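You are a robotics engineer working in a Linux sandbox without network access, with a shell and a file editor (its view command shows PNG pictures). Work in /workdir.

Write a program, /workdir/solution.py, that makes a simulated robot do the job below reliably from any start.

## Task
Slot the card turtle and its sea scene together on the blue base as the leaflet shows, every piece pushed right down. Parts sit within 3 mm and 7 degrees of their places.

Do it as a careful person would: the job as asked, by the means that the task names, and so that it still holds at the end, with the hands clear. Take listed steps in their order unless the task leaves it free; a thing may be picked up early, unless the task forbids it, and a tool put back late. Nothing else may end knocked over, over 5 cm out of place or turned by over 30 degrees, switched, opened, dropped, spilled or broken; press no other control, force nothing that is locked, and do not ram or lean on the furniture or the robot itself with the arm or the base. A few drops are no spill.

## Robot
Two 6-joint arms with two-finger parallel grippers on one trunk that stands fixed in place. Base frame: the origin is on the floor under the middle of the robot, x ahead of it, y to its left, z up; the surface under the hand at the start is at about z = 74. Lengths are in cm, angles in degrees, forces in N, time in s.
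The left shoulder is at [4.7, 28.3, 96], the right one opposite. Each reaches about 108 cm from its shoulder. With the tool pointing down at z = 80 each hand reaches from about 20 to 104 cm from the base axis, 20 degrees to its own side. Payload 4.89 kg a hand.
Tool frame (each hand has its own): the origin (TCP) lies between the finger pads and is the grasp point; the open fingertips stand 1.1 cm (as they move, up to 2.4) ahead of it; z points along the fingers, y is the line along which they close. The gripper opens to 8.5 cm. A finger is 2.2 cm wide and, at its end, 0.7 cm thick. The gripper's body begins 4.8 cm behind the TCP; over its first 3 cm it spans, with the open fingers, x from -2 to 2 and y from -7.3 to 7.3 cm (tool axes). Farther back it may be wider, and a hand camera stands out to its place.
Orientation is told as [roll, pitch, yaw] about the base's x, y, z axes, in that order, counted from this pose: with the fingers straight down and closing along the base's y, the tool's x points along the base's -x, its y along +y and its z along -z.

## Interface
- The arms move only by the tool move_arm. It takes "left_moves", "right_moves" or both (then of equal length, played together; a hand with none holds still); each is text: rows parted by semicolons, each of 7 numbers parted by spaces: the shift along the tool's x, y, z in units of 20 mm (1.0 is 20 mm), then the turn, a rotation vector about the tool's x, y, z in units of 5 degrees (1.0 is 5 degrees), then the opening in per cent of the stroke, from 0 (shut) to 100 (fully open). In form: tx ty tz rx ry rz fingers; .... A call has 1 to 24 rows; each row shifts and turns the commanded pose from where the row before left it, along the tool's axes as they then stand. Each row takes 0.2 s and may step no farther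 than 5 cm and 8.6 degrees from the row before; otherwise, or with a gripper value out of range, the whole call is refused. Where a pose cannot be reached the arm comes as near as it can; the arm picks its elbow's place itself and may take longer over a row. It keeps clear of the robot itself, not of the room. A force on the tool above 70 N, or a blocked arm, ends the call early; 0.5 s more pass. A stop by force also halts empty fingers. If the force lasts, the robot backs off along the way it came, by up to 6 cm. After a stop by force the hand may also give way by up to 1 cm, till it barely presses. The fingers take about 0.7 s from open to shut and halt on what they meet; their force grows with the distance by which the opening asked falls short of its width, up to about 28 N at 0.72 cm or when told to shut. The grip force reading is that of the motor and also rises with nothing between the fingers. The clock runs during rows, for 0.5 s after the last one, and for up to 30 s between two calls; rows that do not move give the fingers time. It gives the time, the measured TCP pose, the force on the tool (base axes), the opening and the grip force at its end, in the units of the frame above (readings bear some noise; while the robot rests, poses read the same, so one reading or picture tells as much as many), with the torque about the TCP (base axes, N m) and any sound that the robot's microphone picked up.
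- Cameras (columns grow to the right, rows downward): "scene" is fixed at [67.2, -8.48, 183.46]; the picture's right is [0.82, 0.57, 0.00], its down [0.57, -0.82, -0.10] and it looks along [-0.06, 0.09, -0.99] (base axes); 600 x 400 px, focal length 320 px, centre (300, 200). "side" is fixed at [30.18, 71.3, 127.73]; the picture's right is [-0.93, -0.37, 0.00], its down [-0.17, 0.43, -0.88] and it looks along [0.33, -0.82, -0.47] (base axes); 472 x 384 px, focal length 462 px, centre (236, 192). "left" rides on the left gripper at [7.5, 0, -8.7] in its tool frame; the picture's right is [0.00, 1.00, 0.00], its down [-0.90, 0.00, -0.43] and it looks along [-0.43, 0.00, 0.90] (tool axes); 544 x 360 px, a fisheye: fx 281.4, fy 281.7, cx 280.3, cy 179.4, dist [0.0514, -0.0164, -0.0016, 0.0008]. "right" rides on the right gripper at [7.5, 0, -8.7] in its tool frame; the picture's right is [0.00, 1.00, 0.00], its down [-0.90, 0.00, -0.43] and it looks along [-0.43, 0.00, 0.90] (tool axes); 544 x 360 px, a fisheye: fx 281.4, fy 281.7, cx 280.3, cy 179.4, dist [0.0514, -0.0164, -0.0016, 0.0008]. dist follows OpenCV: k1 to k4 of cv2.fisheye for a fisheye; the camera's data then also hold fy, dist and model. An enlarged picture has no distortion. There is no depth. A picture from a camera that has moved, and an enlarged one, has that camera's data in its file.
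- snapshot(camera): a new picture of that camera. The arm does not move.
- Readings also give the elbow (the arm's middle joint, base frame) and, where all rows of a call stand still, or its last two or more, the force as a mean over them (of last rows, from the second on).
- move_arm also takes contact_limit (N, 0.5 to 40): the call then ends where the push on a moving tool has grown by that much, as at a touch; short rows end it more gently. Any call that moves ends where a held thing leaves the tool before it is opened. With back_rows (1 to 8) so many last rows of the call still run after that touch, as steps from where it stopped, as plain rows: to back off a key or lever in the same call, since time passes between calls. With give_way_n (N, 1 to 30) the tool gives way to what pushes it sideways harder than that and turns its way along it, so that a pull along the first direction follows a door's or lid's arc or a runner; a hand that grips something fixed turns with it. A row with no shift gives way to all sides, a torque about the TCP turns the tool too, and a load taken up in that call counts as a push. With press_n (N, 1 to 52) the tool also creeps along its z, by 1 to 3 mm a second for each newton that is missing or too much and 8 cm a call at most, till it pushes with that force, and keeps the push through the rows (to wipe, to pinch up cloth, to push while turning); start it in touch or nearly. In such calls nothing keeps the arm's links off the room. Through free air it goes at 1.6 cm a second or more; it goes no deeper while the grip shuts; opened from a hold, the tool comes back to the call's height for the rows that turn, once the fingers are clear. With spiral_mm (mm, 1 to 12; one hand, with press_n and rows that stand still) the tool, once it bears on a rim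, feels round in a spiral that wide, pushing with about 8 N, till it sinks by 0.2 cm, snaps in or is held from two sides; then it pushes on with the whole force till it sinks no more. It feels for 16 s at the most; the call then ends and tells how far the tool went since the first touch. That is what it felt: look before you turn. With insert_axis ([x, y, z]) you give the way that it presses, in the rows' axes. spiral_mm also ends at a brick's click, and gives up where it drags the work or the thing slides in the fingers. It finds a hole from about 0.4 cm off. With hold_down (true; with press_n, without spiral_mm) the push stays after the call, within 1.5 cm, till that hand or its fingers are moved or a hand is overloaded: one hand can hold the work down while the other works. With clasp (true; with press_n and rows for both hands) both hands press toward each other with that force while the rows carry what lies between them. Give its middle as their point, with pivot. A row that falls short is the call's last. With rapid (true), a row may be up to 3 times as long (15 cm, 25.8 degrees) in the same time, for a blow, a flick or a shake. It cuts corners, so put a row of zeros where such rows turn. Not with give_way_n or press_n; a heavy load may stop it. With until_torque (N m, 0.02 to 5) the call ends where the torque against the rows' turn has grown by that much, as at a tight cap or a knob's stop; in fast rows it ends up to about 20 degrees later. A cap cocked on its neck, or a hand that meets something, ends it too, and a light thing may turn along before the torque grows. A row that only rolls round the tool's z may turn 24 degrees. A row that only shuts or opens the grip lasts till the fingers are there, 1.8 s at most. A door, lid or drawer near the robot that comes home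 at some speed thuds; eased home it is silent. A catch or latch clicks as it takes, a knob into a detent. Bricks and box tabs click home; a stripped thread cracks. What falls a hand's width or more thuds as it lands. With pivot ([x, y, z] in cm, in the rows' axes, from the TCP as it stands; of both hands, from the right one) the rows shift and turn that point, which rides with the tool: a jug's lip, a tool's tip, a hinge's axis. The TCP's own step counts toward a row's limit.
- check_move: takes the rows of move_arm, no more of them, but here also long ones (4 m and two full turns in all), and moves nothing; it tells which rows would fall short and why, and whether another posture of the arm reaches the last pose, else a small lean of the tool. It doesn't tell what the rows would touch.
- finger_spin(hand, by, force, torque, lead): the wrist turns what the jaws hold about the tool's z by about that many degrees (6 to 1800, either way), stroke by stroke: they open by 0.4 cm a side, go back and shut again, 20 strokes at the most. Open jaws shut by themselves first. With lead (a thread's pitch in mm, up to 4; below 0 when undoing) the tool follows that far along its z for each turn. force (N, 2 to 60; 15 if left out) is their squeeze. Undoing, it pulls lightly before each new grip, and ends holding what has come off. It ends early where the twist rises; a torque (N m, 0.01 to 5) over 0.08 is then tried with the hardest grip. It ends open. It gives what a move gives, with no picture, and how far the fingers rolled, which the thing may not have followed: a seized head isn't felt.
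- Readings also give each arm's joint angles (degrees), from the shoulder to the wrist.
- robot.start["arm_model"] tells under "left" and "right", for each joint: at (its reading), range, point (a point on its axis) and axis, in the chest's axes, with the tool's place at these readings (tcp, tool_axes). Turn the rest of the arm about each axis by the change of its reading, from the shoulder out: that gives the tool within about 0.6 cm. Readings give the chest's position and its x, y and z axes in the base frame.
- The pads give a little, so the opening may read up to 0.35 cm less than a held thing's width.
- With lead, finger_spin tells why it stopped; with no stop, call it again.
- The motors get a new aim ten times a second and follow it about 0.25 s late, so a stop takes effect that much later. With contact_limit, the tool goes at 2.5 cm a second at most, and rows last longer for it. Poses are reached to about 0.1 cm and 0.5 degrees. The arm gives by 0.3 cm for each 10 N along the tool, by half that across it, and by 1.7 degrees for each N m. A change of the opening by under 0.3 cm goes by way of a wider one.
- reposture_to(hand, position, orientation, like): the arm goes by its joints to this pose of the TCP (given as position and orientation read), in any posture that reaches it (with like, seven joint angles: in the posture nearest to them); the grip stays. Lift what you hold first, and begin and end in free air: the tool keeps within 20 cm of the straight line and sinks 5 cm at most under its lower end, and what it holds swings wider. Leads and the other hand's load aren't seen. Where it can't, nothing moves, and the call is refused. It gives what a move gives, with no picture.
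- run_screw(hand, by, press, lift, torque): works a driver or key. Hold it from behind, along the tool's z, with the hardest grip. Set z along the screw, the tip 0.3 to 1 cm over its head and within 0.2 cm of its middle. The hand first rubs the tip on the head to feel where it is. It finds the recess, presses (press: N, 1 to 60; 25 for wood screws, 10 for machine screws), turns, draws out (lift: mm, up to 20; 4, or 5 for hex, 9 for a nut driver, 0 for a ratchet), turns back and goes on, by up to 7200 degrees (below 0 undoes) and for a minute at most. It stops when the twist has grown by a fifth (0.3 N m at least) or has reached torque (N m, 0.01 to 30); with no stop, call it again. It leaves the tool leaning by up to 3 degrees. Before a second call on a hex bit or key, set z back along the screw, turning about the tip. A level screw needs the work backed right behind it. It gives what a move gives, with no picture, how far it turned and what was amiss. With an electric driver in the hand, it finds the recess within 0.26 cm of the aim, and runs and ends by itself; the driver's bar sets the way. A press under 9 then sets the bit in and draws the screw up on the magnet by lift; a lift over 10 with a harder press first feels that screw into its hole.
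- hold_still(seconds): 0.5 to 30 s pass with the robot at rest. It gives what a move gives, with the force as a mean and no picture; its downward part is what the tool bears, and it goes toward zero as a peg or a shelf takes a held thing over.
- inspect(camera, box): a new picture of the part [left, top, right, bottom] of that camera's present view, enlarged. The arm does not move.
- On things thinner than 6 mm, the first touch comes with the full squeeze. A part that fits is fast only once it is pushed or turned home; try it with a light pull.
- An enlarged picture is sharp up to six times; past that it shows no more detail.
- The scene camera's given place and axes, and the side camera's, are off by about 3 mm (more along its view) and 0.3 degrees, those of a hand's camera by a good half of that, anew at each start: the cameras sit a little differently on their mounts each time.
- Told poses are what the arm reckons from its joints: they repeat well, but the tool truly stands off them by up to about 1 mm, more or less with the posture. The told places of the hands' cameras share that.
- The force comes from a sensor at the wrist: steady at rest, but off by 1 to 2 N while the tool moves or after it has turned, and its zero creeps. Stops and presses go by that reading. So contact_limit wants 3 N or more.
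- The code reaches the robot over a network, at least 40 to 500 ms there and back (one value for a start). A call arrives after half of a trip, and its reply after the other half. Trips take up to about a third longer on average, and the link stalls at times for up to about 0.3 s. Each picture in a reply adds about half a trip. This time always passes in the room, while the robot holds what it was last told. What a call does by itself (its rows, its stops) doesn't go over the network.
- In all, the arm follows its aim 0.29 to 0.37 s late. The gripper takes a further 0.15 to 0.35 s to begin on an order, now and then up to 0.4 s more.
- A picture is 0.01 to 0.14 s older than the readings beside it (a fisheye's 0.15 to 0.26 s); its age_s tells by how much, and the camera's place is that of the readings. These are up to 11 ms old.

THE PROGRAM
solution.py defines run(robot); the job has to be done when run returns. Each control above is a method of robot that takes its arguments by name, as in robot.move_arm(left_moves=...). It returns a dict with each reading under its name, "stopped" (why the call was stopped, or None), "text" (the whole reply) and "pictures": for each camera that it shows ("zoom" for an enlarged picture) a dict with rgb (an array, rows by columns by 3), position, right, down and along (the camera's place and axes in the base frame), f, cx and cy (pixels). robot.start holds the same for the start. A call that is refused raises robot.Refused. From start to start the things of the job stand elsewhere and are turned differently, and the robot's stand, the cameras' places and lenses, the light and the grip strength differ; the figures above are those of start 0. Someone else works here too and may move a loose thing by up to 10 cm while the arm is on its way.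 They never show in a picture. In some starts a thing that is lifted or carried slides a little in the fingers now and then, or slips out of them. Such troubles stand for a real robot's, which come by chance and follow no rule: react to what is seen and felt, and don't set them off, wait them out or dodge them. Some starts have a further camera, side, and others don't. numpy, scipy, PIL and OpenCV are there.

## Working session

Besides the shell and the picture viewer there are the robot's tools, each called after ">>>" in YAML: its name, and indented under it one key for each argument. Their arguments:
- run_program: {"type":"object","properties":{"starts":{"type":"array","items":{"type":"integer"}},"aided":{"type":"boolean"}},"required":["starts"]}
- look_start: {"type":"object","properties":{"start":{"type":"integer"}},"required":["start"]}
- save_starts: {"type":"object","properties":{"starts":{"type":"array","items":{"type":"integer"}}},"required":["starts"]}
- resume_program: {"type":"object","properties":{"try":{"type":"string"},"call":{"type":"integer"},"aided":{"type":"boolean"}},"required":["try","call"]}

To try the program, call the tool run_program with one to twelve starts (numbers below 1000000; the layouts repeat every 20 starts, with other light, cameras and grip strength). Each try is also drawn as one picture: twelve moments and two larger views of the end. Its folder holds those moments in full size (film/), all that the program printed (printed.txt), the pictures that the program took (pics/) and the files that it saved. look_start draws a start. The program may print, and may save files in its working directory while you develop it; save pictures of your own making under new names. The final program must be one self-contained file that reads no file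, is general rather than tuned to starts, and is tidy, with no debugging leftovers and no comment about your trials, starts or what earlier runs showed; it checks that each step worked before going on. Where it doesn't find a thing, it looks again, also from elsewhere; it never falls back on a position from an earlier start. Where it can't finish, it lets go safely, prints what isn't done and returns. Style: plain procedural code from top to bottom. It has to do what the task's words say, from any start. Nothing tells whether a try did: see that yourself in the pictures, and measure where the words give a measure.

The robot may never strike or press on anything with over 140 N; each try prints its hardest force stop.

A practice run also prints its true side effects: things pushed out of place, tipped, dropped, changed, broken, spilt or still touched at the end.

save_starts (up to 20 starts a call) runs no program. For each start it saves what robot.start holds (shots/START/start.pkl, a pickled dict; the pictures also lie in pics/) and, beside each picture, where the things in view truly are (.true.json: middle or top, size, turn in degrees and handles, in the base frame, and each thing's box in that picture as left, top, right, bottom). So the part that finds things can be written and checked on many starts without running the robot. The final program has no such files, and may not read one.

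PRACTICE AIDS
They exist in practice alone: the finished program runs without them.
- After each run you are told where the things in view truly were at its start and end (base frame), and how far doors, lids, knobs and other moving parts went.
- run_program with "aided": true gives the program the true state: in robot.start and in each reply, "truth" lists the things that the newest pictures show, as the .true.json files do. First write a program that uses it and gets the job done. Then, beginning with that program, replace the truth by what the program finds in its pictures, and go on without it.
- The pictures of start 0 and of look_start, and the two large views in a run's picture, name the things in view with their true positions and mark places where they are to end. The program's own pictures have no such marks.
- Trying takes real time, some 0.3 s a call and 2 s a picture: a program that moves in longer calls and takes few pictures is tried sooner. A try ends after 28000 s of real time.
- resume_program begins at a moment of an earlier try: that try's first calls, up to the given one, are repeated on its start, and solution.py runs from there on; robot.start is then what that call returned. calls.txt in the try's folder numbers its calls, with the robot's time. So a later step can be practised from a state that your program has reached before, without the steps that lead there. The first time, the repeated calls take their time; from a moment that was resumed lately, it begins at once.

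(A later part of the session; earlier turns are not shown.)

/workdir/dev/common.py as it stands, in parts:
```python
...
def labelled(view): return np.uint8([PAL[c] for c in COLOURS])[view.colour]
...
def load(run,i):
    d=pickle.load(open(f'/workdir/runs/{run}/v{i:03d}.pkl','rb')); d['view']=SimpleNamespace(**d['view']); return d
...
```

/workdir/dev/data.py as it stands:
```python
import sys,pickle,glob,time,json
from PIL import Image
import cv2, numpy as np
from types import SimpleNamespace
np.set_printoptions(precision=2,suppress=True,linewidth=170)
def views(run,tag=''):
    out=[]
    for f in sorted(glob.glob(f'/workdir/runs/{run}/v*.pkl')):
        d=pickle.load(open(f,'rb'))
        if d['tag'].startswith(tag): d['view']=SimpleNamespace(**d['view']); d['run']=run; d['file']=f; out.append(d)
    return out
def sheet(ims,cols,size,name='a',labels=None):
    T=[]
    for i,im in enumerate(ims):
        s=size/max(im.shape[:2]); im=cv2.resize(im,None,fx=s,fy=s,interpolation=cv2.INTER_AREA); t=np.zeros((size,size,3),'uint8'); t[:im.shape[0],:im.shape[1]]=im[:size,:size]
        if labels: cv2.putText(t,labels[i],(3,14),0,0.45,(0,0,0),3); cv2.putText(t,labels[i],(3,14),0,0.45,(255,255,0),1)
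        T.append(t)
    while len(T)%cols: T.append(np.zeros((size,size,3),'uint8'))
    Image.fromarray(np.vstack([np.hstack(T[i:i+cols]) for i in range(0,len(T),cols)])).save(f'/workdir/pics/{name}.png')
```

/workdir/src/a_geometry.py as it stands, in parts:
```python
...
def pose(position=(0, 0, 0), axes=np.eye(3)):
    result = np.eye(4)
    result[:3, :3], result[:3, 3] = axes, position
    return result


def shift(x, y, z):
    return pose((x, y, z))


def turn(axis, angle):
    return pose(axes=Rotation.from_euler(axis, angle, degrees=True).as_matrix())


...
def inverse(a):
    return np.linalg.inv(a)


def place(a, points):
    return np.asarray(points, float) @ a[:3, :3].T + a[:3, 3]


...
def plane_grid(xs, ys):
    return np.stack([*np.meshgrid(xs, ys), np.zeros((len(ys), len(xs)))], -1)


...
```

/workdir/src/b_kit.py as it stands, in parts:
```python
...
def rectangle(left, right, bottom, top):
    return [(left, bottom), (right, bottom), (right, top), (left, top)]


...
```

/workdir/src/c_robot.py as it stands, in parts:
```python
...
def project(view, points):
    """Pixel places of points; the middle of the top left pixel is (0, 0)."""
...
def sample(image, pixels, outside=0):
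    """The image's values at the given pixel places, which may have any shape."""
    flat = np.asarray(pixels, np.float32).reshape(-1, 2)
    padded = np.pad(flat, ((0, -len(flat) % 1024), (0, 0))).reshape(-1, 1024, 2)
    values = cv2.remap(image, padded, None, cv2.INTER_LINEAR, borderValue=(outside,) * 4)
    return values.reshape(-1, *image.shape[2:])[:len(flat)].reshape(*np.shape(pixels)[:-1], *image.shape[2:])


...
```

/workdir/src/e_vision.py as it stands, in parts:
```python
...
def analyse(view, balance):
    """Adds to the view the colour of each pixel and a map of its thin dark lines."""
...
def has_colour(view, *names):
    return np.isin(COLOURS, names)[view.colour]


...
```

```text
...........................................................................................................................................................................................................................................................................................................................................................................................................................................................................................................................................................................................................................................................................................................................................................................................................................................................................................................................................................................................................................................................................................................................................................................................................................................................................................................................................................................................................................................................................................................................................................................................................................................................................................................................................................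........................................................................................................................................................................................................................................................................................................................................................................................................................................................................................................................................................................................................................................................................................................................................................................................................................................

start 42: the program ran to its end; ended at 1165 s after 567 calls; force stops 0; side effects: none; picture: runs/028_start42/film.png
truly, at the start (base frame, cm): long shell rib middle [75.6, 39.9, 79.2], turned -90.0 degrees; short shell rib middle [64.0, 39.7, 78.9], turned -90.0 degrees; short shell rib middle [64.0, -25.7, 78.9], turned -90.0 degrees; large shell arch middle [69.8, 39.7, 78.7], turned -90.0 degrees; medium shell arch middle [58.2, 40.3, 78.5], turned -90.0 degrees; medium shell arch middle [58.2, -25.3, 78.5], turned -90.0 degrees; small shell arch middle [52.4, 39.3, 78.0], turned -90.0 degrees; small shell arch middle [52.4, -24.9, 78.0], turned -90.0 degrees; turtle head middle [69.8, 28.7, 78.9], turned -90.0 degrees; turtle tail middle [52.4, -16.3, 77.4], turned -90.0 degrees; large flipper middle [58.2, 29.1, 77.6], turned -90.0 degrees; large flipper middle [69.8, -18.4, 77.6], turned -90.0 degrees; small flipper middle [52.4, 30.3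, 77.2], turned -90.0 degrees; small flipper middle [58.2, -15.0, 77.2], turned -90.0 degrees; seaweed frond middle [75.6, 26.7, 80.7], turned -90.0 degrees; seaweed frond middle [75.6, -15.3, 80.7], turned -90.0 degrees
truly, at the end (base frame, cm): long shell rib middle [64.0, 6.9, 79.2], turned -90.0 degrees; short shell rib middle [67.0, 6.9, 78.9], turned -90.0 degrees; short shell rib middle [61.0, 6.9, 78.9], turned -90.0 degrees; large shell arch middle [64.0, 6.9, 79.7], turned 180.0 degrees; medium shell arch middle [64.0, 9.6, 79.5], turned 180.0 degrees; medium shell arch middle [64.0, 4.2, 79.5], turned 0.0 degrees; small shell arch middle [64.0, 12.3, 79.0], turned 180.0 degrees; small shell arch middle [63.9, 1.5, 79.0], turned 0.0 degrees; turtle head middle [64.0, 17.6, 78.9], turned -90.0 degrees; turtle tail middle [64.0, -2.8, 77.4], turned -90.0 degrees; large flipper middle [56.7, 11.4, 77.6], turned -90.0 degrees; large flipper middle [71.3, 11.3, 77.6], turned -90.0 degrees; small flipper middle [56.7, 1.8, 77.2], turned -90.0 degrees; small flipper middle [71.3, 1.8, 77.2], turned -90.0 degrees; seaweed frond middle [74.3, 17.7, 80.7], turned -90.0 degrees; seaweed frond middle [74.1, -3.9, 80.7], turned -90.0 degrees
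................................................................................................................................................................................................................................................................................................................................................................................................................................................................................................................................................................................................................................................................................................................................................................................................................................................................................................................................................................................................................................................................................................................................................................................................................................................................................................................................................................................................................................................................................................................................................................................................................................................................................................................................................................................................................................................................................................................................................................................................................................................................................................................................................................................................................................................................................................................................................................................................................................................................................................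...................................................................................................

start 43: the program ran to its end; ended at 1209 s after 677 calls; force stops 0; side effects: none; picture: runs/028_start43/film.png
truly, at the start (base frame, cm): long shell rib middle [80.6, 39.9, 79.2], turned -90.0 degrees; short shell rib middle [69.0, 39.7, 78.9], turned -90.0 degrees; short shell rib middle [69.0, -25.7, 78.9], turned -90.0 degrees; large shell arch middle [74.8, 39.7, 78.7], turned -90.0 degrees; medium shell arch middle [63.2, 40.3, 78.5], turned -90.0 degrees; medium shell arch middle [63.2, -25.3, 78.5], turned -90.0 degrees; small shell arch middle [57.4, 39.3, 78.0], turned -90.0 degrees; small shell arch middle [57.4, -24.9, 78.0], turned -90.0 degrees; turtle head middle [74.8, 28.7, 78.9], turned -90.0 degrees; turtle tail middle [57.4, -16.3, 77.4], turned -90.0 degrees; large flipper middle [63.2, 29.0, 77.6], turned -90.0 degrees; large flipper middle [74.8, -18.5, 77.6], turned -90.0 degrees; small flipper middle [57.4, 30.3, 77.2], turned -90.0 degrees; small flipper middle [63.2, -15.0, 77.2], turned -90.0 degrees; seaweed frond middle [80.6, 26.7, 80.7], turned -90.0 degrees; seaweed frond middle [80.6, -15.3, 80.7], turned -90.0 degrees
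truly, at the end (base frame, cm): long shell rib middle [69.1, 7.0, 79.2], turned -90.0 degrees; short shell rib middle [66.0, 6.9, 78.9], turned -90.0 degrees; short shell rib middle [72.0, 7.0, 78.9], turned -90.0 degrees; large shell arch middle [69.1, 7.0, 79.7], turned 1.0 degrees; medium shell arch middle [69.1, 9.7, 79.5], turned 0.0 degrees; medium shell arch middle [69.0, 4.2, 79.5], turned -180.0 degrees; small shell arch middle [69.1, 12.3, 79.0], turned 0.0 degrees; small shell arch middle [69.0, 1.5, 79.0], turned 0.0 degrees; turtle head middle [69.0, 17.5, 78.9], turned -90.0 degrees; turtle tail middle [69.1, -2.9, 77.4], turned -90.0 degrees; large flipper middle [61.7, 11.3, 77.6], turned -90.0 degrees; large flipper middle [76.3, 11.3, 77.6], turned -90.0 degrees; small flipper middle [61.8, 1.8, 77.2], turned -90.0 degrees; small flipper middle [76.3, 1.8, 77.2], turned -91.0 degrees; seaweed frond middle [79.1, 17.7, 80.7], turned -90.0 degrees; seaweed frond middle [79.1, -3.9, 80.7], turned -90.0 degrees
...........................................................................................................................................................................................................................................................................................................................................................................................................................................................................................................................................................................................................................................................................................................................................................................................................................................................................................................................................................................................................................................................................................................................................................................................................................................................................................................................................................................................................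........................................................................................................................................................................................................................................................................................................................................................................................................................................................................................................................................................................................................................................................................................................................................................................................................................................................................................................................................................................................................................................................................................................................................................................................

start 44: the program ran to its end; ended at 1085 s after 635 calls; force stops 0; side effects: none; picture: runs/028_start44/film.png
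truly, at the start (base frame, cm): long shell rib middle [80.6, 39.9, 79.2], turned -90.0 degrees; short shell rib middle [69.0, 39.7, 78.9], turned -90.0 degrees; short shell rib middle [69.0, -25.7, 78.9], turned -90.0 degrees; large shell arch middle [74.8, 39.7, 78.7], turned -90.0 degrees; medium shell arch middle [63.2, 40.3, 78.5], turned -90.0 degrees; medium shell arch middle [63.2, -25.3, 78.5], turned -90.0 degrees; small shell arch middle [57.4, 39.3, 78.0], turned -90.0 degrees; small shell arch middle [57.4, -24.9, 78.0], turned -90.0 degrees; turtle head middle [74.8, 28.7, 78.9], turned -90.0 degrees; turtle tail middle [57.4, -16.3, 77.4], turned -90.0 degrees; large flipper middle [63.2, 29.0, 77.6], turned -90.0 degrees; large flipper middle [74.8, -18.5, 77.6], turned -90.0 degrees; small flipper middle [57.4, 30.3, 77.2], turned -90.0 degrees; small flipper middle [63.2, -15.0, 77.2], turned -90.0 degrees; seaweed frond middle [80.6, 26.7, 80.7], turned -90.0 degrees; seaweed frond middle [80.6, -15.3, 80.7], turned -90.0 degrees
truly, at the end (base frame, cm): long shell rib middle [69.0, 6.9, 79.2], turned -90.0 degrees; short shell rib middle [72.0, 6.9, 78.9], turned -90.0 degrees; short shell rib middle [66.0, 6.9, 78.9], turned -90.0 degrees; large shell arch middle [69.1, 6.9, 79.7], turned 180.0 degrees; medium shell arch middle [69.1, 9.6, 79.5], turned 0.0 degrees; medium shell arch middle [69.1, 4.2, 79.5], turned 0.0 degrees; small shell arch middle [69.0, 12.3, 79.0], turned 0.0 degrees; small shell arch middle [69.1, 1.5, 79.0], turned 0.0 degrees; turtle head middle [69.3, 17.5, 78.9], turned -90.0 degrees; turtle tail middle [69.0, -2.9, 77.4], turned -90.0 degrees; large flipper middle [61.7, 11.4, 77.6], turned -90.0 degrees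; large flipper middle [76.3, 11.3, 77.6], turned -90.0 degrees; small flipper middle [61.7, 1.8, 77.2], turned -90.0 degrees; small flipper middle [76.3, 1.8, 77.2], turned -90.0 degrees; seaweed frond middle [79.1, 17.7, 80.7], turned -90.0 degrees; seaweed frond middle [79.1, -3.9, 80.7], turned -90.0 degrees
......................................................................................................................................................................................................................................................................................................................................................................................................................................................................................................................................................................................................................................................................................................................................................................................................................................................................................................................................................................................................................................................................................................................................................................................................................................................................................................................................................................................................................................................................................................................................................................................................................................................................................................................................................................................................................................................................................................................................................................................................................................................................................................................................................................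.............................................................................................................................................................................................................................................................................................................................................................................................................................

start 45: the program ran to its end; ended at 1132 s after 554 calls; force stops 0; side effects: none; picture: runs/028_start45/film.png
truly, at the start (base frame, cm): long shell rib middle [80.6, 29.9, 79.2], turned -90.0 degrees; short shell rib middle [69.0, 29.7, 78.9], turned -90.0 degrees; short shell rib middle [69.0, -35.7, 78.9], turned -90.0 degrees; large shell arch middle [74.8, 29.7, 78.7], turned -90.0 degrees; medium shell arch middle [63.2, 30.3, 78.5], turned -90.0 degrees; medium shell arch middle [63.2, -35.3, 78.5], turned -90.0 degrees; small shell arch middle [57.4, 29.3, 78.0], turned -90.0 degrees; small shell arch middle [57.4, -34.9, 78.0], turned -90.0 degrees; turtle head middle [74.8, 18.7, 78.9], turned -90.0 degrees; turtle tail middle [57.4, -26.3, 77.4], turned -90.0 degrees; large flipper middle [63.2, 19.0, 77.6], turned -90.0 degrees; large flipper middle [74.8, -28.5, 77.6], turned -90.0 degrees; small flipper middle [57.4, 20.3, 77.2], turned -90.0 degrees; small flipper middle [63.2, -25.0, 77.2], turned -90.0 degrees; seaweed frond middle [80.6, 16.7, 80.7], turned -90.0 degrees; seaweed frond middle [80.6, -25.3, 80.7], turned -90.0 degrees
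truly, at the end (base frame, cm): long shell rib middle [68.9, -3.1, 79.2], turned -89.0 degrees; short shell rib middle [65.9, -3.1, 78.9], turned -89.0 degrees; short shell rib middle [71.9, -3.1, 78.9], turned -89.0 degrees; large shell arch middle [69.0, -3.1, 79.7], turned 0.0 degrees; medium shell arch middle [68.9, -0.4, 79.5], turned -180.0 degrees; medium shell arch middle [69.0, -5.8, 79.5], turned -180.0 degrees; small shell arch middle [68.9, 2.3, 79.0], turned 0.0 degrees; small shell arch middle [69.0, -8.5, 79.0], turned 0.0 degrees; turtle head middle [68.9, 7.5, 78.9], turned -90.0 degrees; turtle tail middle [69.0, -12.8, 77.4], turned -90.0 degrees; large flipper middle [61.6, 1.3, 77.6], turned -90.0 degrees; large flipper middle [76.2, 1.4, 77.6], turned -90.0 degrees; small flipper middle [61.6, -8.2, 77.2], turned -90.0 degrees; small flipper middle [76.2, -8.2, 77.2], turned -90.0 degrees; seaweed frond middle [79.0, 7.7, 80.7], turned -90.0 degrees; seaweed frond middle [79.0, -13.9, 80.7], turned -90.0 degrees
..................................................................................................................................................................................................................................................................................................................................................................................................................................................................................................................................................................................................................................................................................................................................................................................................................................................................................................................................................................................................................................................................................................................................................................................................................................................................................................................................................................................................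.................................................................................................................................................................................................................................................................................................................................................................................................................................................................................................................................................................................................................................................................................................................................................................................................................................................................................................................................................................................................................................................................................................................................................................................................

start 47: the program ran to its end; ended at 1642 s after 863 calls; force stops 0; side effects: none; picture: runs/028_start47/film.png
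truly, at the start (base frame, cm): long shell rib middle [75.6, 34.9, 79.2], turned -90.0 degrees; short shell rib middle [64.0, 34.7, 78.9], turned -90.0 degrees; short shell rib middle [64.0, -30.7, 78.9], turned -90.0 degrees; large shell arch middle [69.8, 34.7, 78.7], turned -90.0 degrees; medium shell arch middle [58.2, 35.3, 78.5], turned -90.0 degrees; medium shell arch middle [58.2, -30.3, 78.5], turned -90.0 degrees; small shell arch middle [52.4, 34.3, 78.0], turned -90.0 degrees; small shell arch middle [52.4, -29.9, 78.0], turned -90.0 degrees; turtle head middle [69.8, 23.7, 78.9], turned -90.0 degrees; turtle tail middle [52.4, -21.3, 77.4], turned -90.0 degrees; large flipper middle [58.2, 24.1, 77.6], turned -90.0 degrees; large flipper middle [69.8, -23.4, 77.6], turned -90.0 degrees; small flipper middle [52.4, 25.3, 77.2], turned -90.0 degrees; small flipper middle [58.2, -20.0, 77.2], turned -90.0 degrees; seaweed frond middle [75.6, 21.7, 80.7], turned -90.0 degrees; seaweed frond middle [75.6, -20.3, 80.7], turned -90.0 degrees
truly, at the end (base frame, cm): long shell rib middle [64.0, 1.9, 79.2], turned -91.0 degrees; short shell rib middle [67.0, 1.9, 78.9], turned -91.0 degrees; short shell rib middle [61.1, 1.9, 78.9], turned -91.0 degrees; large shell arch middle [64.0, 1.9, 79.7], turned 0.0 degrees; medium shell arch middle [64.1, 4.6, 79.5], turned -180.0 degrees; medium shell arch middle [64.0, -0.8, 79.5], turned -180.0 degrees; small shell arch middle [64.1, 7.3, 79.0], turned 0.0 degrees; small shell arch middle [64.0, -3.5, 79.0], turned 0.0 degrees; turtle head middle [64.0, 12.5, 78.9], turned -90.0 degrees; turtle tail middle [64.1, -7.8, 77.4], turned -90.0 degrees; large flipper middle [56.8, 6.4, 77.6], turned -90.0 degrees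; large flipper middle [71.4, 6.3, 77.6], turned -90.0 degrees; small flipper middle [56.8, -3.1, 77.2], turned -90.0 degrees; small flipper middle [71.4, -3.2, 77.2], turned -89.0 degrees; seaweed frond middle [74.1, 12.7, 80.7], turned -90.0 degrees; seaweed frond middle [74.2, -8.9, 80.7], turned -90.0 degrees
.....................................................................................................................................................................................................................................................................................................................................................................................................................................................................................................................................................................................................................................................................................................................................................................................................................................................................................................................................................................................................................................................................................................................................................................................................................................................................................................................................................................................................................................................................................................................................................................................................................................................................................................................................................................................................................................................................................................................................................................................................................................................................................................................................................................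..............................................................................................................................................................................................................................................................................................................................................................................................................................

start 48: the program ran to its end; ended at 1765 s after 794 calls; force stops 0; side effects: none; picture: runs/028_start48/film.png
truly, at the start (base frame, cm): long shell rib middle [80.6, 34.9, 79.2], turned -90.0 degrees; short shell rib middle [69.0, 34.7, 78.9], turned -90.0 degrees; short shell rib middle [69.0, -30.7, 78.9], turned -90.0 degrees; large shell arch middle [74.8, 34.7, 78.7], turned -90.0 degrees; medium shell arch middle [63.2, 35.3, 78.5], turned -90.0 degrees; medium shell arch middle [63.2, -30.3, 78.5], turned -90.0 degrees; small shell arch middle [57.4, 34.3, 78.0], turned -90.0 degrees; small shell arch middle [57.4, -29.9, 78.0], turned -90.0 degrees; turtle head middle [74.8, 23.7, 78.9], turned -90.0 degrees; turtle tail middle [57.4, -21.3, 77.4], turned -90.0 degrees; large flipper middle [63.2, 24.0, 77.6], turned -90.0 degrees; large flipper middle [74.8, -23.5, 77.6], turned -90.0 degrees; small flipper middle [57.4, 25.3, 77.2], turned -90.0 degrees; small flipper middle [63.2, -20.0, 77.2], turned -90.0 degrees; seaweed frond middle [80.6, 21.7, 80.7], turned -90.0 degrees; seaweed frond middle [80.6, -20.3, 80.7], turned -90.0 degrees
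truly, at the end (base frame, cm): long shell rib middle [69.0, 1.9, 79.2], turned -89.0 degrees; short shell rib middle [72.0, 1.9, 78.9], turned -89.0 degrees; short shell rib middle [66.0, 1.9, 78.9], turned -89.0 degrees; large shell arch middle [69.1, 1.9, 79.7], turned 0.0 degrees; medium shell arch middle [69.0, 4.5, 79.5], turned 0.0 degrees; medium shell arch middle [69.1, -0.8, 79.5], turned 0.0 degrees; small shell arch middle [69.0, 7.2, 79.0], turned 0.0 degrees; small shell arch middle [69.1, -3.5, 79.0], turned 0.0 degrees; turtle head middle [69.0, 12.5, 78.9], turned -90.0 degrees; turtle tail middle [69.0, -7.9, 77.4], turned -91.0 degrees; large flipper middle [61.8, 6.3, 77.6], turned -90.0 degrees; large flipper middle [76.4, 6.3, 77.6], turned -90.0 degrees; small flipper middle [61.7, -3.2, 77.2], turned -90.0 degrees; small flipper middle [76.3, -3.2, 77.2], turned -90.0 degrees; seaweed frond middle [79.1, 12.7, 80.7], turned -90.0 degrees; seaweed frond middle [79.1, -8.9, 80.7], turned -90.0 degrees
.............................................................................................................................................................................................................................................................................................................................................................................................................................................................................................................................................................................................................................................................................................................................................................................................................................................................................................................................................................................................................................................................................................................................................................................................................................................................................................................................................................................................................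......................................................................................................................................................................................................................................................................................................................................................................................................................................................................................................................................................................................................................................................................................................................................................................................................................................................................................................................................................................................................................................................................................................................................................................................

start 46: the program ran to its end; ended at 1088 s after 561 calls; force stops 0; side effects: none; picture: runs/028_start46/film.png
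truly, at the start (base frame, cm): long shell rib middle [65.6, 29.9, 79.2], turned -90.0 degrees; short shell rib middle [54.0, 29.7, 78.9], turned -90.0 degrees; short shell rib middle [54.0, -35.7, 78.9], turned -90.0 degrees; large shell arch middle [59.8, 29.7, 78.7], turned -90.0 degrees; medium shell arch middle [48.2, 30.3, 78.5], turned -90.0 degrees; medium shell arch middle [48.2, -35.3, 78.5], turned -90.0 degrees; small shell arch middle [42.4, 29.3, 78.0], turned -90.0 degrees; small shell arch middle [42.4, -34.9, 78.0], turned -90.0 degrees; turtle head middle [59.8, 18.7, 78.9], turned -90.0 degrees; turtle tail middle [42.4, -26.3, 77.4], turned -90.0 degrees; large flipper middle [48.2, 19.0, 77.6], turned -90.0 degrees; large flipper middle [59.8, -28.5, 77.6], turned -90.0 degrees; small flipper middle [42.4, 20.3, 77.2], turned -90.0 degrees; small flipper middle [48.2, -25.0, 77.2], turned -90.0 degrees; seaweed frond middle [65.6, 16.7, 80.7], turned -90.0 degrees; seaweed frond middle [65.6, -25.3, 80.7], turned -90.0 degrees
truly, at the end (base frame, cm): long shell rib middle [54.1, -3.1, 79.2], turned -90.0 degrees; short shell rib middle [57.0, -3.1, 78.9], turned -90.0 degrees; short shell rib middle [51.0, -3.1, 78.9], turned -90.0 degrees; large shell arch middle [54.1, -3.1, 79.7], turned 0.0 degrees; medium shell arch middle [54.1, -0.4, 79.5], turned 0.0 degrees; medium shell arch middle [54.1, -5.8, 79.5], turned -180.0 degrees; small shell arch middle [54.0, 2.3, 79.0], turned 0.0 degrees; small shell arch middle [54.1, -8.5, 79.0], turned 0.0 degrees; turtle head middle [54.0, 7.5, 78.9], turned -90.0 degrees; turtle tail middle [54.1, -12.9, 77.4], turned -90.0 degrees; large flipper middle [46.7, 1.3, 77.6], turned -90.0 degrees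; large flipper middle [61.3, 1.3, 77.6], turned -90.0 degrees; small flipper middle [46.7, -8.2, 77.2], turned -90.0 degrees; small flipper middle [61.3, -8.2, 77.2], turned -90.0 degrees; seaweed frond middle [64.1, 7.7, 80.7], turned -90.0 degrees; seaweed frond middle [64.2, -13.9, 80.7], turned -90.0 degrees
.....................................................................................................................................................................................................................................................................................................................................................................................................................................................................................................................................................................................................................................................................................................................................................................................................................................................................................................................................................................................................................................................................................................................................................................................................................................................................................................................................................................................................................................................................................................................................................................................................................................................................................................................................................................................................................................................................................................................................................................................................................................................................................................................................................................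..............................................................................................................................................................................................................................................................................................................................................................................................................................

start 50: the program ran to its end; ended at 1510 s after 728 calls; force stops 0; side effects: none; picture: runs/028_start50/film.png
truly, at the start (base frame, cm): long shell rib middle [85.6, 34.9, 79.2], turned -90.0 degrees; short shell rib middle [74.0, 34.7, 78.9], turned -90.0 degrees; short shell rib middle [74.0, -30.7, 78.9], turned -90.0 degrees; large shell arch middle [79.8, 34.7, 78.7], turned -90.0 degrees; medium shell arch middle [68.2, 35.3, 78.5], turned -90.0 degrees; medium shell arch middle [68.2, -30.3, 78.5], turned -90.0 degrees; small shell arch middle [62.4, 34.3, 78.0], turned -90.0 degrees; small shell arch middle [62.4, -29.9, 78.0], turned -90.0 degrees; turtle head middle [79.8, 23.7, 78.9], turned -90.0 degrees; turtle tail middle [62.4, -21.3, 77.4], turned -90.0 degrees; large flipper middle [68.2, 24.1, 77.6], turned -90.0 degrees; large flipper middle [79.8, -23.4, 77.6], turned -90.0 degrees; small flipper middle [62.4, 25.3, 77.2], turned -90.0 degrees; small flipper middle [68.2, -20.0, 77.2], turned -90.0 degrees; seaweed frond middle [85.6, 21.7, 80.7], turned -90.0 degrees; seaweed frond middle [85.6, -20.3, 80.7], turned -90.0 degrees
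truly, at the end (base frame, cm): long shell rib middle [74.1, 1.9, 79.2], turned -90.0 degrees; short shell rib middle [77.1, 1.9, 78.9], turned -90.0 degrees; short shell rib middle [71.1, 1.9, 78.9], turned -90.0 degrees; large shell arch middle [74.1, 1.9, 79.7], turned 0.0 degrees; medium shell arch middle [74.1, 4.6, 79.5], turned 180.0 degrees; medium shell arch middle [74.1, -0.8, 79.5], turned -180.0 degrees; small shell arch middle [74.0, 7.3, 79.0], turned -180.0 degrees; small shell arch middle [74.1, -3.5, 79.0], turned -180.0 degrees; turtle head middle [74.2, 12.5, 78.9], turned -90.0 degrees; turtle tail middle [74.0, -7.8, 77.4], turned -89.0 degrees; large flipper middle [66.7, 6.4, 77.6], turned -90.0 degrees; large flipper middle [81.4, 6.3, 77.6], turned -90.0 degrees; small flipper middle [66.7, -3.2, 77.2], turned -90.0 degrees; small flipper middle [81.3, -3.2, 77.2], turned -90.0 degrees; seaweed frond middle [84.1, 12.7, 80.7], turned -90.0 degrees; seaweed frond middle [84.1, -8.9, 80.7], turned -90.0 degrees
..................................................................................................................................................................................................................................................................................................................................................................................................................................................................................................................................................................................................................................................................................................................................................................................................................................................................................................................................................................................................................................................................................................................................................................................................................................................................................................................................................................................................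.................................................................................................................................................................................................................................................................................................................................................................................................................................................................................................................................................................................................................................................................................................................................................................................................................................................................................................................................................................................................................................................................................................................................................................................................

start 51: the program ran to its end; ended at 1201 s after 616 calls; force stops 0; side effects: none; picture: runs/028_start51/film.png
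truly, at the start (base frame, cm): long shell rib middle [75.6, 29.9, 79.2], turned -90.0 degrees; short shell rib middle [64.0, 29.7, 78.9], turned -90.0 degrees; short shell rib middle [64.0, -35.7, 78.9], turned -90.0 degrees; large shell arch middle [69.8, 29.7, 78.7], turned -90.0 degrees; medium shell arch middle [58.2, 30.3, 78.5], turned -90.0 degrees; medium shell arch middle [58.2, -35.3, 78.5], turned -90.0 degrees; small shell arch middle [52.4, 29.3, 78.0], turned -90.0 degrees; small shell arch middle [52.4, -34.9, 78.0], turned -90.0 degrees; turtle head middle [69.8, 18.7, 78.9], turned -90.0 degrees; turtle tail middle [52.4, -26.3, 77.4], turned -90.0 degrees; large flipper middle [58.2, 19.0, 77.6], turned -90.0 degrees; large flipper middle [69.8, -28.5, 77.6], turned -90.0 degrees; small flipper middle [52.4, 20.3, 77.2], turned -90.0 degrees; small flipper middle [58.2, -25.0, 77.2], turned -90.0 degrees; seaweed frond middle [75.6, 16.7, 80.7], turned -90.0 degrees; seaweed frond middle [75.6, -25.3, 80.7], turned -90.0 degrees
truly, at the end (base frame, cm): long shell rib middle [64.0, -3.1, 79.2], turned -89.0 degrees; short shell rib middle [67.0, -3.1, 78.9], turned -89.0 degrees; short shell rib middle [61.0, -3.1, 78.9], turned -89.0 degrees; large shell arch middle [64.0, -3.1, 79.7], turned -180.0 degrees; medium shell arch middle [64.0, -0.4, 79.5], turned 0.0 degrees; medium shell arch middle [64.1, -5.8, 79.5], turned -180.0 degrees; small shell arch middle [64.0, 2.3, 79.0], turned 0.0 degrees; small shell arch middle [64.1, -8.5, 79.0], turned 0.0 degrees; turtle head middle [64.0, 7.5, 78.9], turned -90.0 degrees; turtle tail middle [64.0, -12.8, 77.4], turned -90.0 degrees; large flipper middle [56.7, 1.3, 77.6], turned -90.0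 degrees; large flipper middle [71.3, 1.3, 77.6], turned -90.0 degrees; small flipper middle [56.7, -8.2, 77.2], turned -90.0 degrees; small flipper middle [71.3, -8.2, 77.2], turned -90.0 degrees; seaweed frond middle [74.1, 7.7, 80.7], turned -90.0 degrees; seaweed frond middle [74.1, -13.9, 80.7], turned -90.0 degrees
.............................................................................................................................................................................................................................................................................................................................................................................................................................................................................................................................................................................................................................................................................................................................................................................................................................................................................................................................................................................................................................................................................................................................................................................................................................................................................................................................................................................................................................................................................................................................................................................................................................................................................................................................................................................................................................................................................................................................................................................................................................................................................................................................................................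......................................................................................................................................................................................................................................................................................................................................................................................................................................
```

```bash
cd /workdir; for s in 39 40 41 42 43 44 45 46 47 48 50 51; do echo "--- $s $(grep -c 'pressed left' runs/028_start$s/printed.txt) $(grep -E '^(All|Not in)' runs/028_start$s/printed.txt)"; grep "  base " runs/028_start$s/printed.txt | sed 's/.*base //; s/  */ /g' | tr '\n' ';' | cut -c1-400; echo; done
```

```text
--- 39 7 All pieces are in place.
[ 0.2 0.09 -0.13] q 0.62 v18;[0.05 0.06 0.11] q 0.59 v30;[0.09 0.03 0.01] q 0.46 v46;[ 0. 0.03 -0. ] q 0.47 v63;[-0.03 0.05 0.09] q 0.58 v81;[-0.02 0.03 -0.01] q 0.58 v89;[-0.01 0.04 0.14] q 0.62 v108;[-0.02 0.07 0.06] q 0.60 v116;[-0. 0.04 0.06] q 0.61 v127;

--- 40 4 All pieces are in place.
[0.17 0.04 0.05] q 0.63 v18;[ 0. 0.05 -0.07] q 0.55 v28;[ 0.04 0.03 -0.16] q 0.57 v46;[0.07 0. 0.05] q 0.52 v66;[-0.02 0.04 0.06] q 0.62 v84;

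--- 41 4 All pieces are in place.
[ 0.13 0.05 -0.04] q 0.67 v18;[ 0.03 -0.05 0.15] q 0.61 v30;[-0.04 0.06 0.18] q 0.57 v46;[-0.06 0.05 -0.12] q 0.57 v54;[-0.03 -0.01 0.02] q 0.60 v84;[-0.04 0.05 -0.16] q 0.57 v102;

--- 42 6 All pieces are in place.
[ 0.15 0.09 -0.12] q 0.61 v18;[0.05 0.04 0.08] q 0.47 v28;[-0.01 -0.03 -0.05] q 0.58 v46;[ 0.06 0.02 -0.21] q 0.42 v71;[ 0.05 0.06 -0.04] q 0.46 v72;[0.04 0.05 0.01] q 0.57 v88;

--- 43 21 All pieces are in place.
[0.16 0.08 0.07] q 0.63 v18;[ 0.03 0.1 -0.05] q 0.62 v30;[-0.02 0.05 0.03] q 0.55 v51;[ 0. -0.07 0.02] q 0.58 v59;[0.02 0.04 0.01] q 0.55 v84;[-0.03 0.04 -0.06] q 0.52 v98;[ 0.01 0.09 -0.03] q 0.61 v120;

--- 44 8 All pieces are in place.
[0.16 0.05 0.14] q 0.58 v18;[0.01 0.08 0.08] q 0.59 v30;[-0. 0.02 -0.34] q 0.53 v46;[ 0.04 -0.04 -0.36] q 0.45 v70;[-0.02 0.06 -0.05] q 0.51 v78;[-0.01 0.07 0.21] q 0.57 v98;[-0.02 0.05 -0.08] q 0.58 v109;[0.02 0.05 0.01] q 0.57 v110;

--- 45 5 All pieces are in place.
[ 0.21 0.04 -0.02] q 0.58 v18;[0.03 0.04 0.15] q 0.54 v28;[0.03 0.03 0.14] q 0.45 v44;[-0.07 -0.08 0.19] q 0.51 v45;[ 0.09 0.06 -0.18] q 0.47 v65;[0.02 0.04 0.21] q 0.58 v83;

--- 46 8 All pieces are in place.
[ 0.18 0.06 -0.08] q 0.66 v18;[ 0.04 0.03 -0.05] q 0.56 v30;[0.05 0.03 0.07] q 0.53 v46;[ 0.1 -0. 0.01] q 0.48 v68;[-0.04 0.05 -0. ] q 0.63 v86;

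--- 47 12 All pieces are in place.
[0.22 0.07 0.07] q 0.59 v18;[0.06 0.04 0.06] q 0.53 v30;[ 0.11 -0.01 -0.06] q 0.47 v45;[-0.02 0.06 0.21] q 0.52 v53;[-0.04 0.06 0.02] q 0.47 v92;[-0.03 0.04 0.05] q 0.52 v104;[-0.05 0.05 -0.09] q 0.51 v112;[-0.03 0.06 0.07] q 0.50 v140;[-0.04 0.05 -0.14] q 0.45 v148;[-0.05 -0.01 0.1 ] q 0.47 v149;[-0.03 0.12 0.05] q 0.56 v165;[-0. 0.03 0.13] q 0.51 v177;

--- 48 14 All pieces are in place.
[ 0.22 0.04 -0.12] q 0.57 v18;[ 0.03 -0.06 0.04] q 0.54 v32;[0.08 0.05 0. ] q 0.45 v40;[-0.05 -0.09 0.22] q 0.53 v58;[-0.03 0.06 0.02] q 0.48 v74;[0.02 0.01 0.07] q 0.46 v91;[-0. 0.06 0.17] q 0.47 v93;[ 0.06 0.06 -0.08] q 0.52 v139;

--- 50 8 All pieces are in place.
[ 0.17 0.11 -0.18] q 0.65 v18;[0.04 0.1 0.05] q 0.55 v26;[ 0.02 -0.1 0.04] q 0.63 v39;[ 0.04 0.03 -0.07] q 0.55 v52;[0.02 0.05 0.04] q 0.52 v71;[ 0.02 0.04 -0.04] q 0.54 v93;[-0. 0.04 -0.04] q 0.57 v95;[0.03 0.01 0.28] q 0.46 v103;[0.01 0.05 0.04] q 0.59 v125;

--- 51 9 All pieces are in place.
[ 0.2 0.03 -0.17] q 0.54 v18;[-0.06 0.01 -0.24] q 0.50 v20;[ 0.06 0.05 -0.02] q 0.47 v38;[ 0.11 -0.02 0.21] q 0.50 v54;[-0.04 0.03 -0.23] q 0.47 v74;[ 0. 0.11 -0.07] q 0.57 v92;
```

```bash
cd /workdir && cat > /tmp/t3.py <<'E'
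exec(open('/workdir/dev/common.py').read())
ims=[]
for run,i in [('028_start45',18),('028_start45',65)]:
    d=load(run,i); v=d['view']; analyse(v,d['balance']); print(d['tag'],d['hand'],v.pose[:3,3],v.lens['f'],v.rgb.shape)
    g=project(v,plane_grid(np.arange(-16,16,0.05),np.arange(13.6,-13.6,-0.05)))
    row=[v.rgb]
    for im in (v.rgb,labelled(v)):
        r=sample(im,g).copy(); cv2.rectangle(r,(int(2.5/0.05),int(2.35/0.05)),(int(29.5/0.05),int(24.85/0.05)),(255,0,255),1); row.append(r[:544])
    ims.append(np.hstack(row))
cv2.imwrite('/tmp/a.png',np.vstack(ims)[...,::-1])
E
python /tmp/t3.py
```

```text
 left [ 0.18 -3.44 37.51] 394.3 (544, 544, 3)
 left [ 0.07 -3.41 37.54] 395.9 (544, 544, 3)
```

View /tmp/a.png

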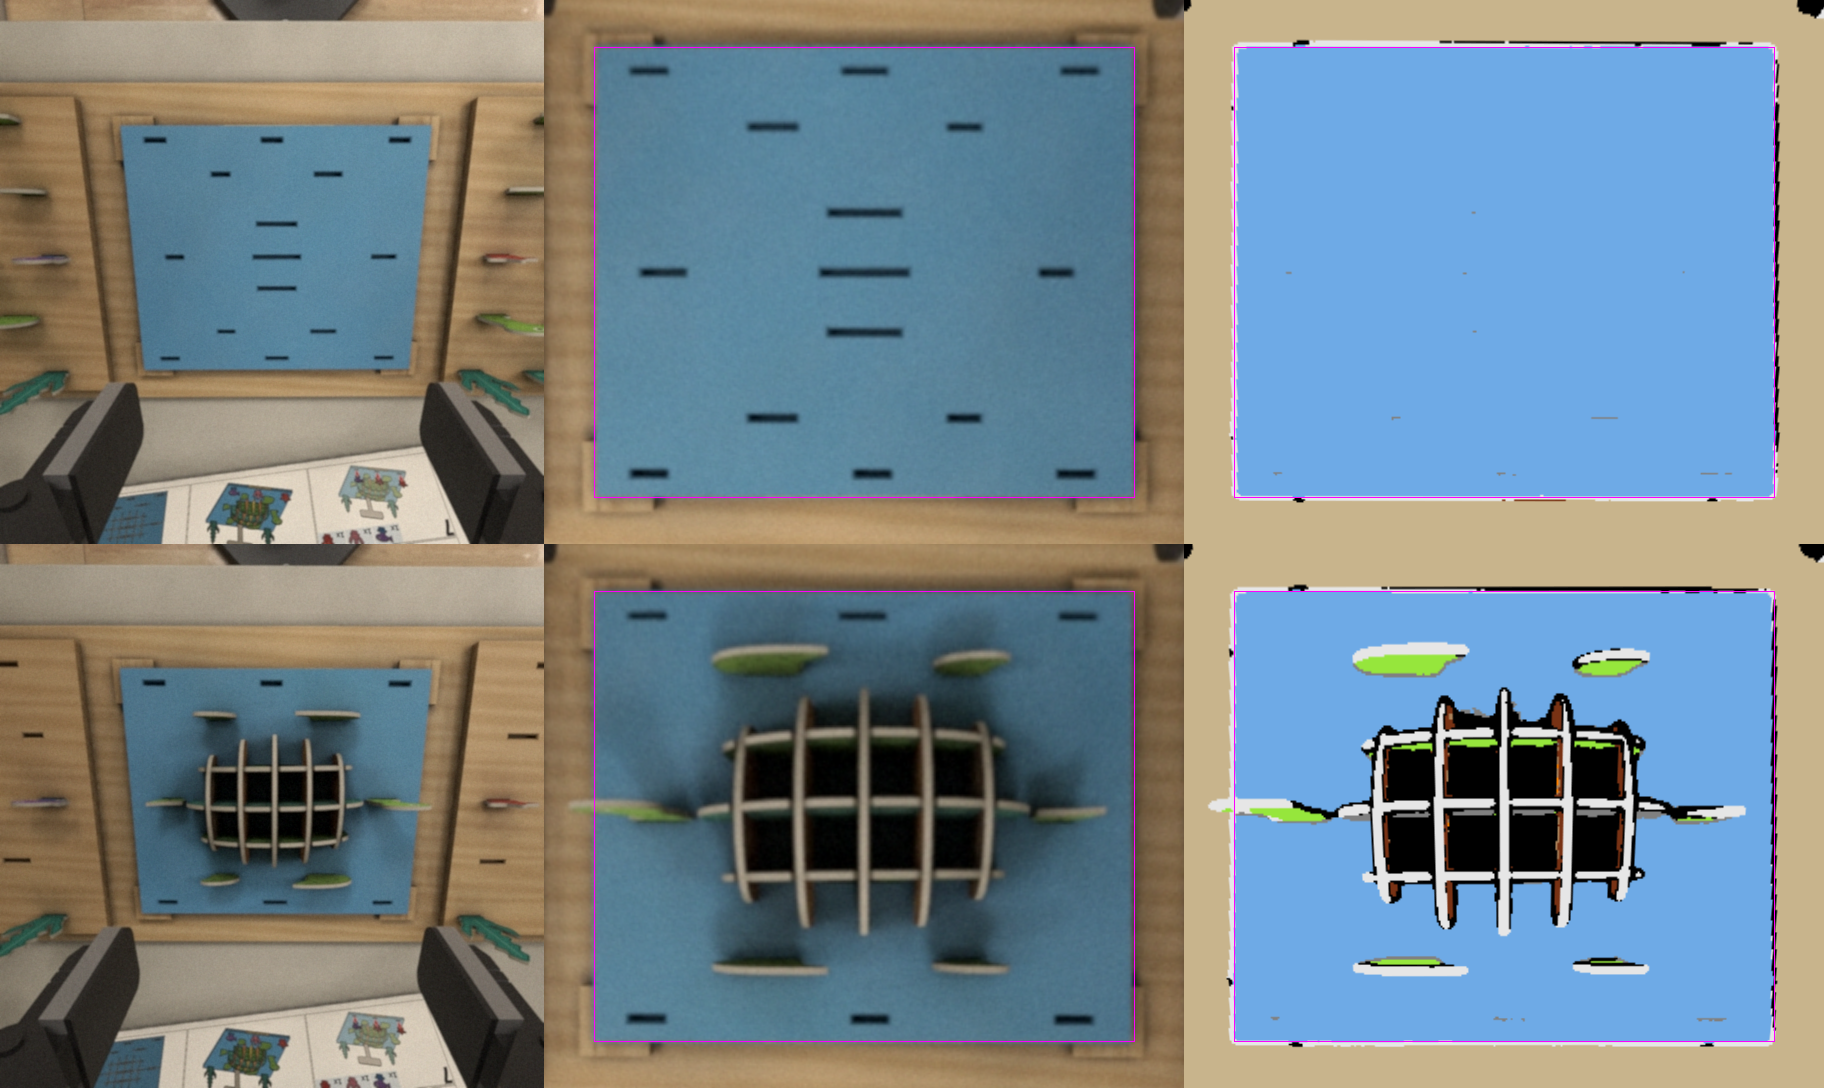

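```bash
cd /workdir && cat > /tmp/t4.py <<'E'
exec(open('/workdir/dev/common.py').read())
import re
np.set_printoptions(precision=2,suppress=True,linewidth=200)
def rect(blue,xs,ys):
    labels,count=ndimage.label(blue); rows,columns=np.nonzero(labels==1+np.argmax(np.bincount(labels.ravel())[1:]))
    c,s,a=cv2.minAreaRect(np.float32(np.c_[xs[columns],ys[rows]]))
    if s[0]<s[1]: s,a=s[::-1],a+90
    return np.r_[c,(a+90)%180-90,s]
def edges(blue,xs,ys):
    labels,count=ndimage.label(blue); m=labels==1+np.argmax(np.bincount(labels.ravel())[1:])
    pts=max(cv2.findContours(np.uint8(m),cv2.RETR_EXTERNAL,cv2.CHAIN_APPROX_NONE)[0],key=len)[:,0]; pts=np.c_[xs[pts[:,0]],ys[pts[:,1]],0*pts[:,0]]
    def miss(v): return (np.abs(place(inverse(shift(v[0],v[1],0)@turn('z',v[2])),pts)[:,:2])-v[3:]/2).max(1)
    return least_squares(miss,rect(blue,xs,ys),loss='cauchy',f_scale=0.05).x
R=[]
for s in (39,40,41,42,43,44,45,46,47,48,50,51):
    run='028_start%d'%s; vs=[int(x) for x in re.findall(r' base .* v(\d+)',open('/workdir/runs/%s/printed.txt'%run).read())]
    b0=load(run,vs[0])['state']['base']
    for i in (vs[0],vs[-1]):
        d=load(run,i); v=d['view']; h=d['hand']; analyse(v,d['balance']); v.pose=inverse(b0[h])@d['state']['base'][h]@v.pose
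        xs,ys=np.arange(-25,25,0.05),np.arange(-22,22,0.05); g=project(v,plane_grid(xs,ys))
        m=sample(np.float32(has_colour(v,'blue')),g)>0.5
        print(s,i,h,rect(m,xs,ys),edges(m,xs,ys))
E
python /tmp/t4.py
```

```text
39 18 left [ 0.05  0.07  0.   27.   22.55] [ 0.06  0.07  0.04 26.8  22.42]
39 127 left [ 0.14  0.12 -0.14 26.95 22.6 ] [ 0.14  0.1  -0.01 26.79 22.39]
40 18 left [ 0.1   0.07  0.   27.   22.65] [ 0.06  0.03 -0.09 26.82 22.4 ]
40 84 left [ 0.12  0.05  0.   26.95 22.5 ] [ 0.12  0.05 -0.04 26.82 22.45]
41 18 left [ 0.05  0.03  0.   27.   22.65] [ 0.03  0.04 -0.03 26.83 22.45]
41 102 left [ 0.1   0.02  0.   27.   22.55] [ 0.08  0.05  0.11 26.8  22.43]
42 18 left [ 0.05  0.07  0.   27.   22.65] [ 0.04  0.02  0.02 26.79 22.4 ]
42 88 left [ 0.09  0.03 -0.24 27.   22.52] [ 0.07  0.05 -0.15 26.79 22.42]
43 18 left [ 0.05  0.1   0.   27.   22.7 ] [ 0.05  0.06  0.03 26.83 22.43]
43 120 left [ 0.12  0.17  0.   27.05 22.55] [ 0.1   0.13  0.02 26.81 22.4 ]
44 18 left [ 0.08  0.05  0.   27.05 22.6 ] [ 0.04  0.02 -0.07 26.8  22.4 ]
44 110 left [ 0.1   0.05  0.   27.   22.5 ] [ 0.11  0.06 -0.1  26.77 22.4 ]
45 18 left [ 0.05  0.05  0.   27.   22.6 ] [ 0.05  0.04 -0.04 26.78 22.41]
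45 83 left [ 0.11 -0.06  0.24 27.   22.5 ] [ 0.12 -0.05  0.09 26.77 22.41]
46 18 left [ 0.05  0.07  0.   27.   22.65] [ 0.05  0.08 -0.   26.82 22.45]
46 86 left [ 0.12  0.07  0.   27.05 22.55] [ 0.11  0.04 -0.07 26.81 22.43]
47 18 left [ 0.13 -0.   -0.14 27.01 22.65] [ 0.12  0.03 -0.1  26.84 22.39]
47 177 left [ 0.17  0.05  0.   26.95 22.6 ] [ 0.18  0.1  -0.01 26.8  22.34]
48 18 left [ 0.15 -0.02  0.   27.   22.65] [ 0.14  0.03  0.01 26.85 22.37]
48 139 left [ 0.22  0.    0.   26.95 22.5 ] [ 0.22 -0.   -0.05 26.81 22.33]
50 18 left [ 0.05  0.12  0.   27.   22.65] [ 0.06  0.05 -0.02 26.81 22.4 ]
50 125 left [ 0.17  0.1  -0.14 27.   22.55] [ 0.13  0.07 -0.04 26.78 22.36]
51 18 left [ 0.07  0.    0.   26.95 22.6 ] [ 0.09  0.02 -0.03 26.82 22.36]
51 92 left [ 0.22  0.01  0.16 27.   22.56] [ 0.2   0.03  0.03 26.82 22.35]
```

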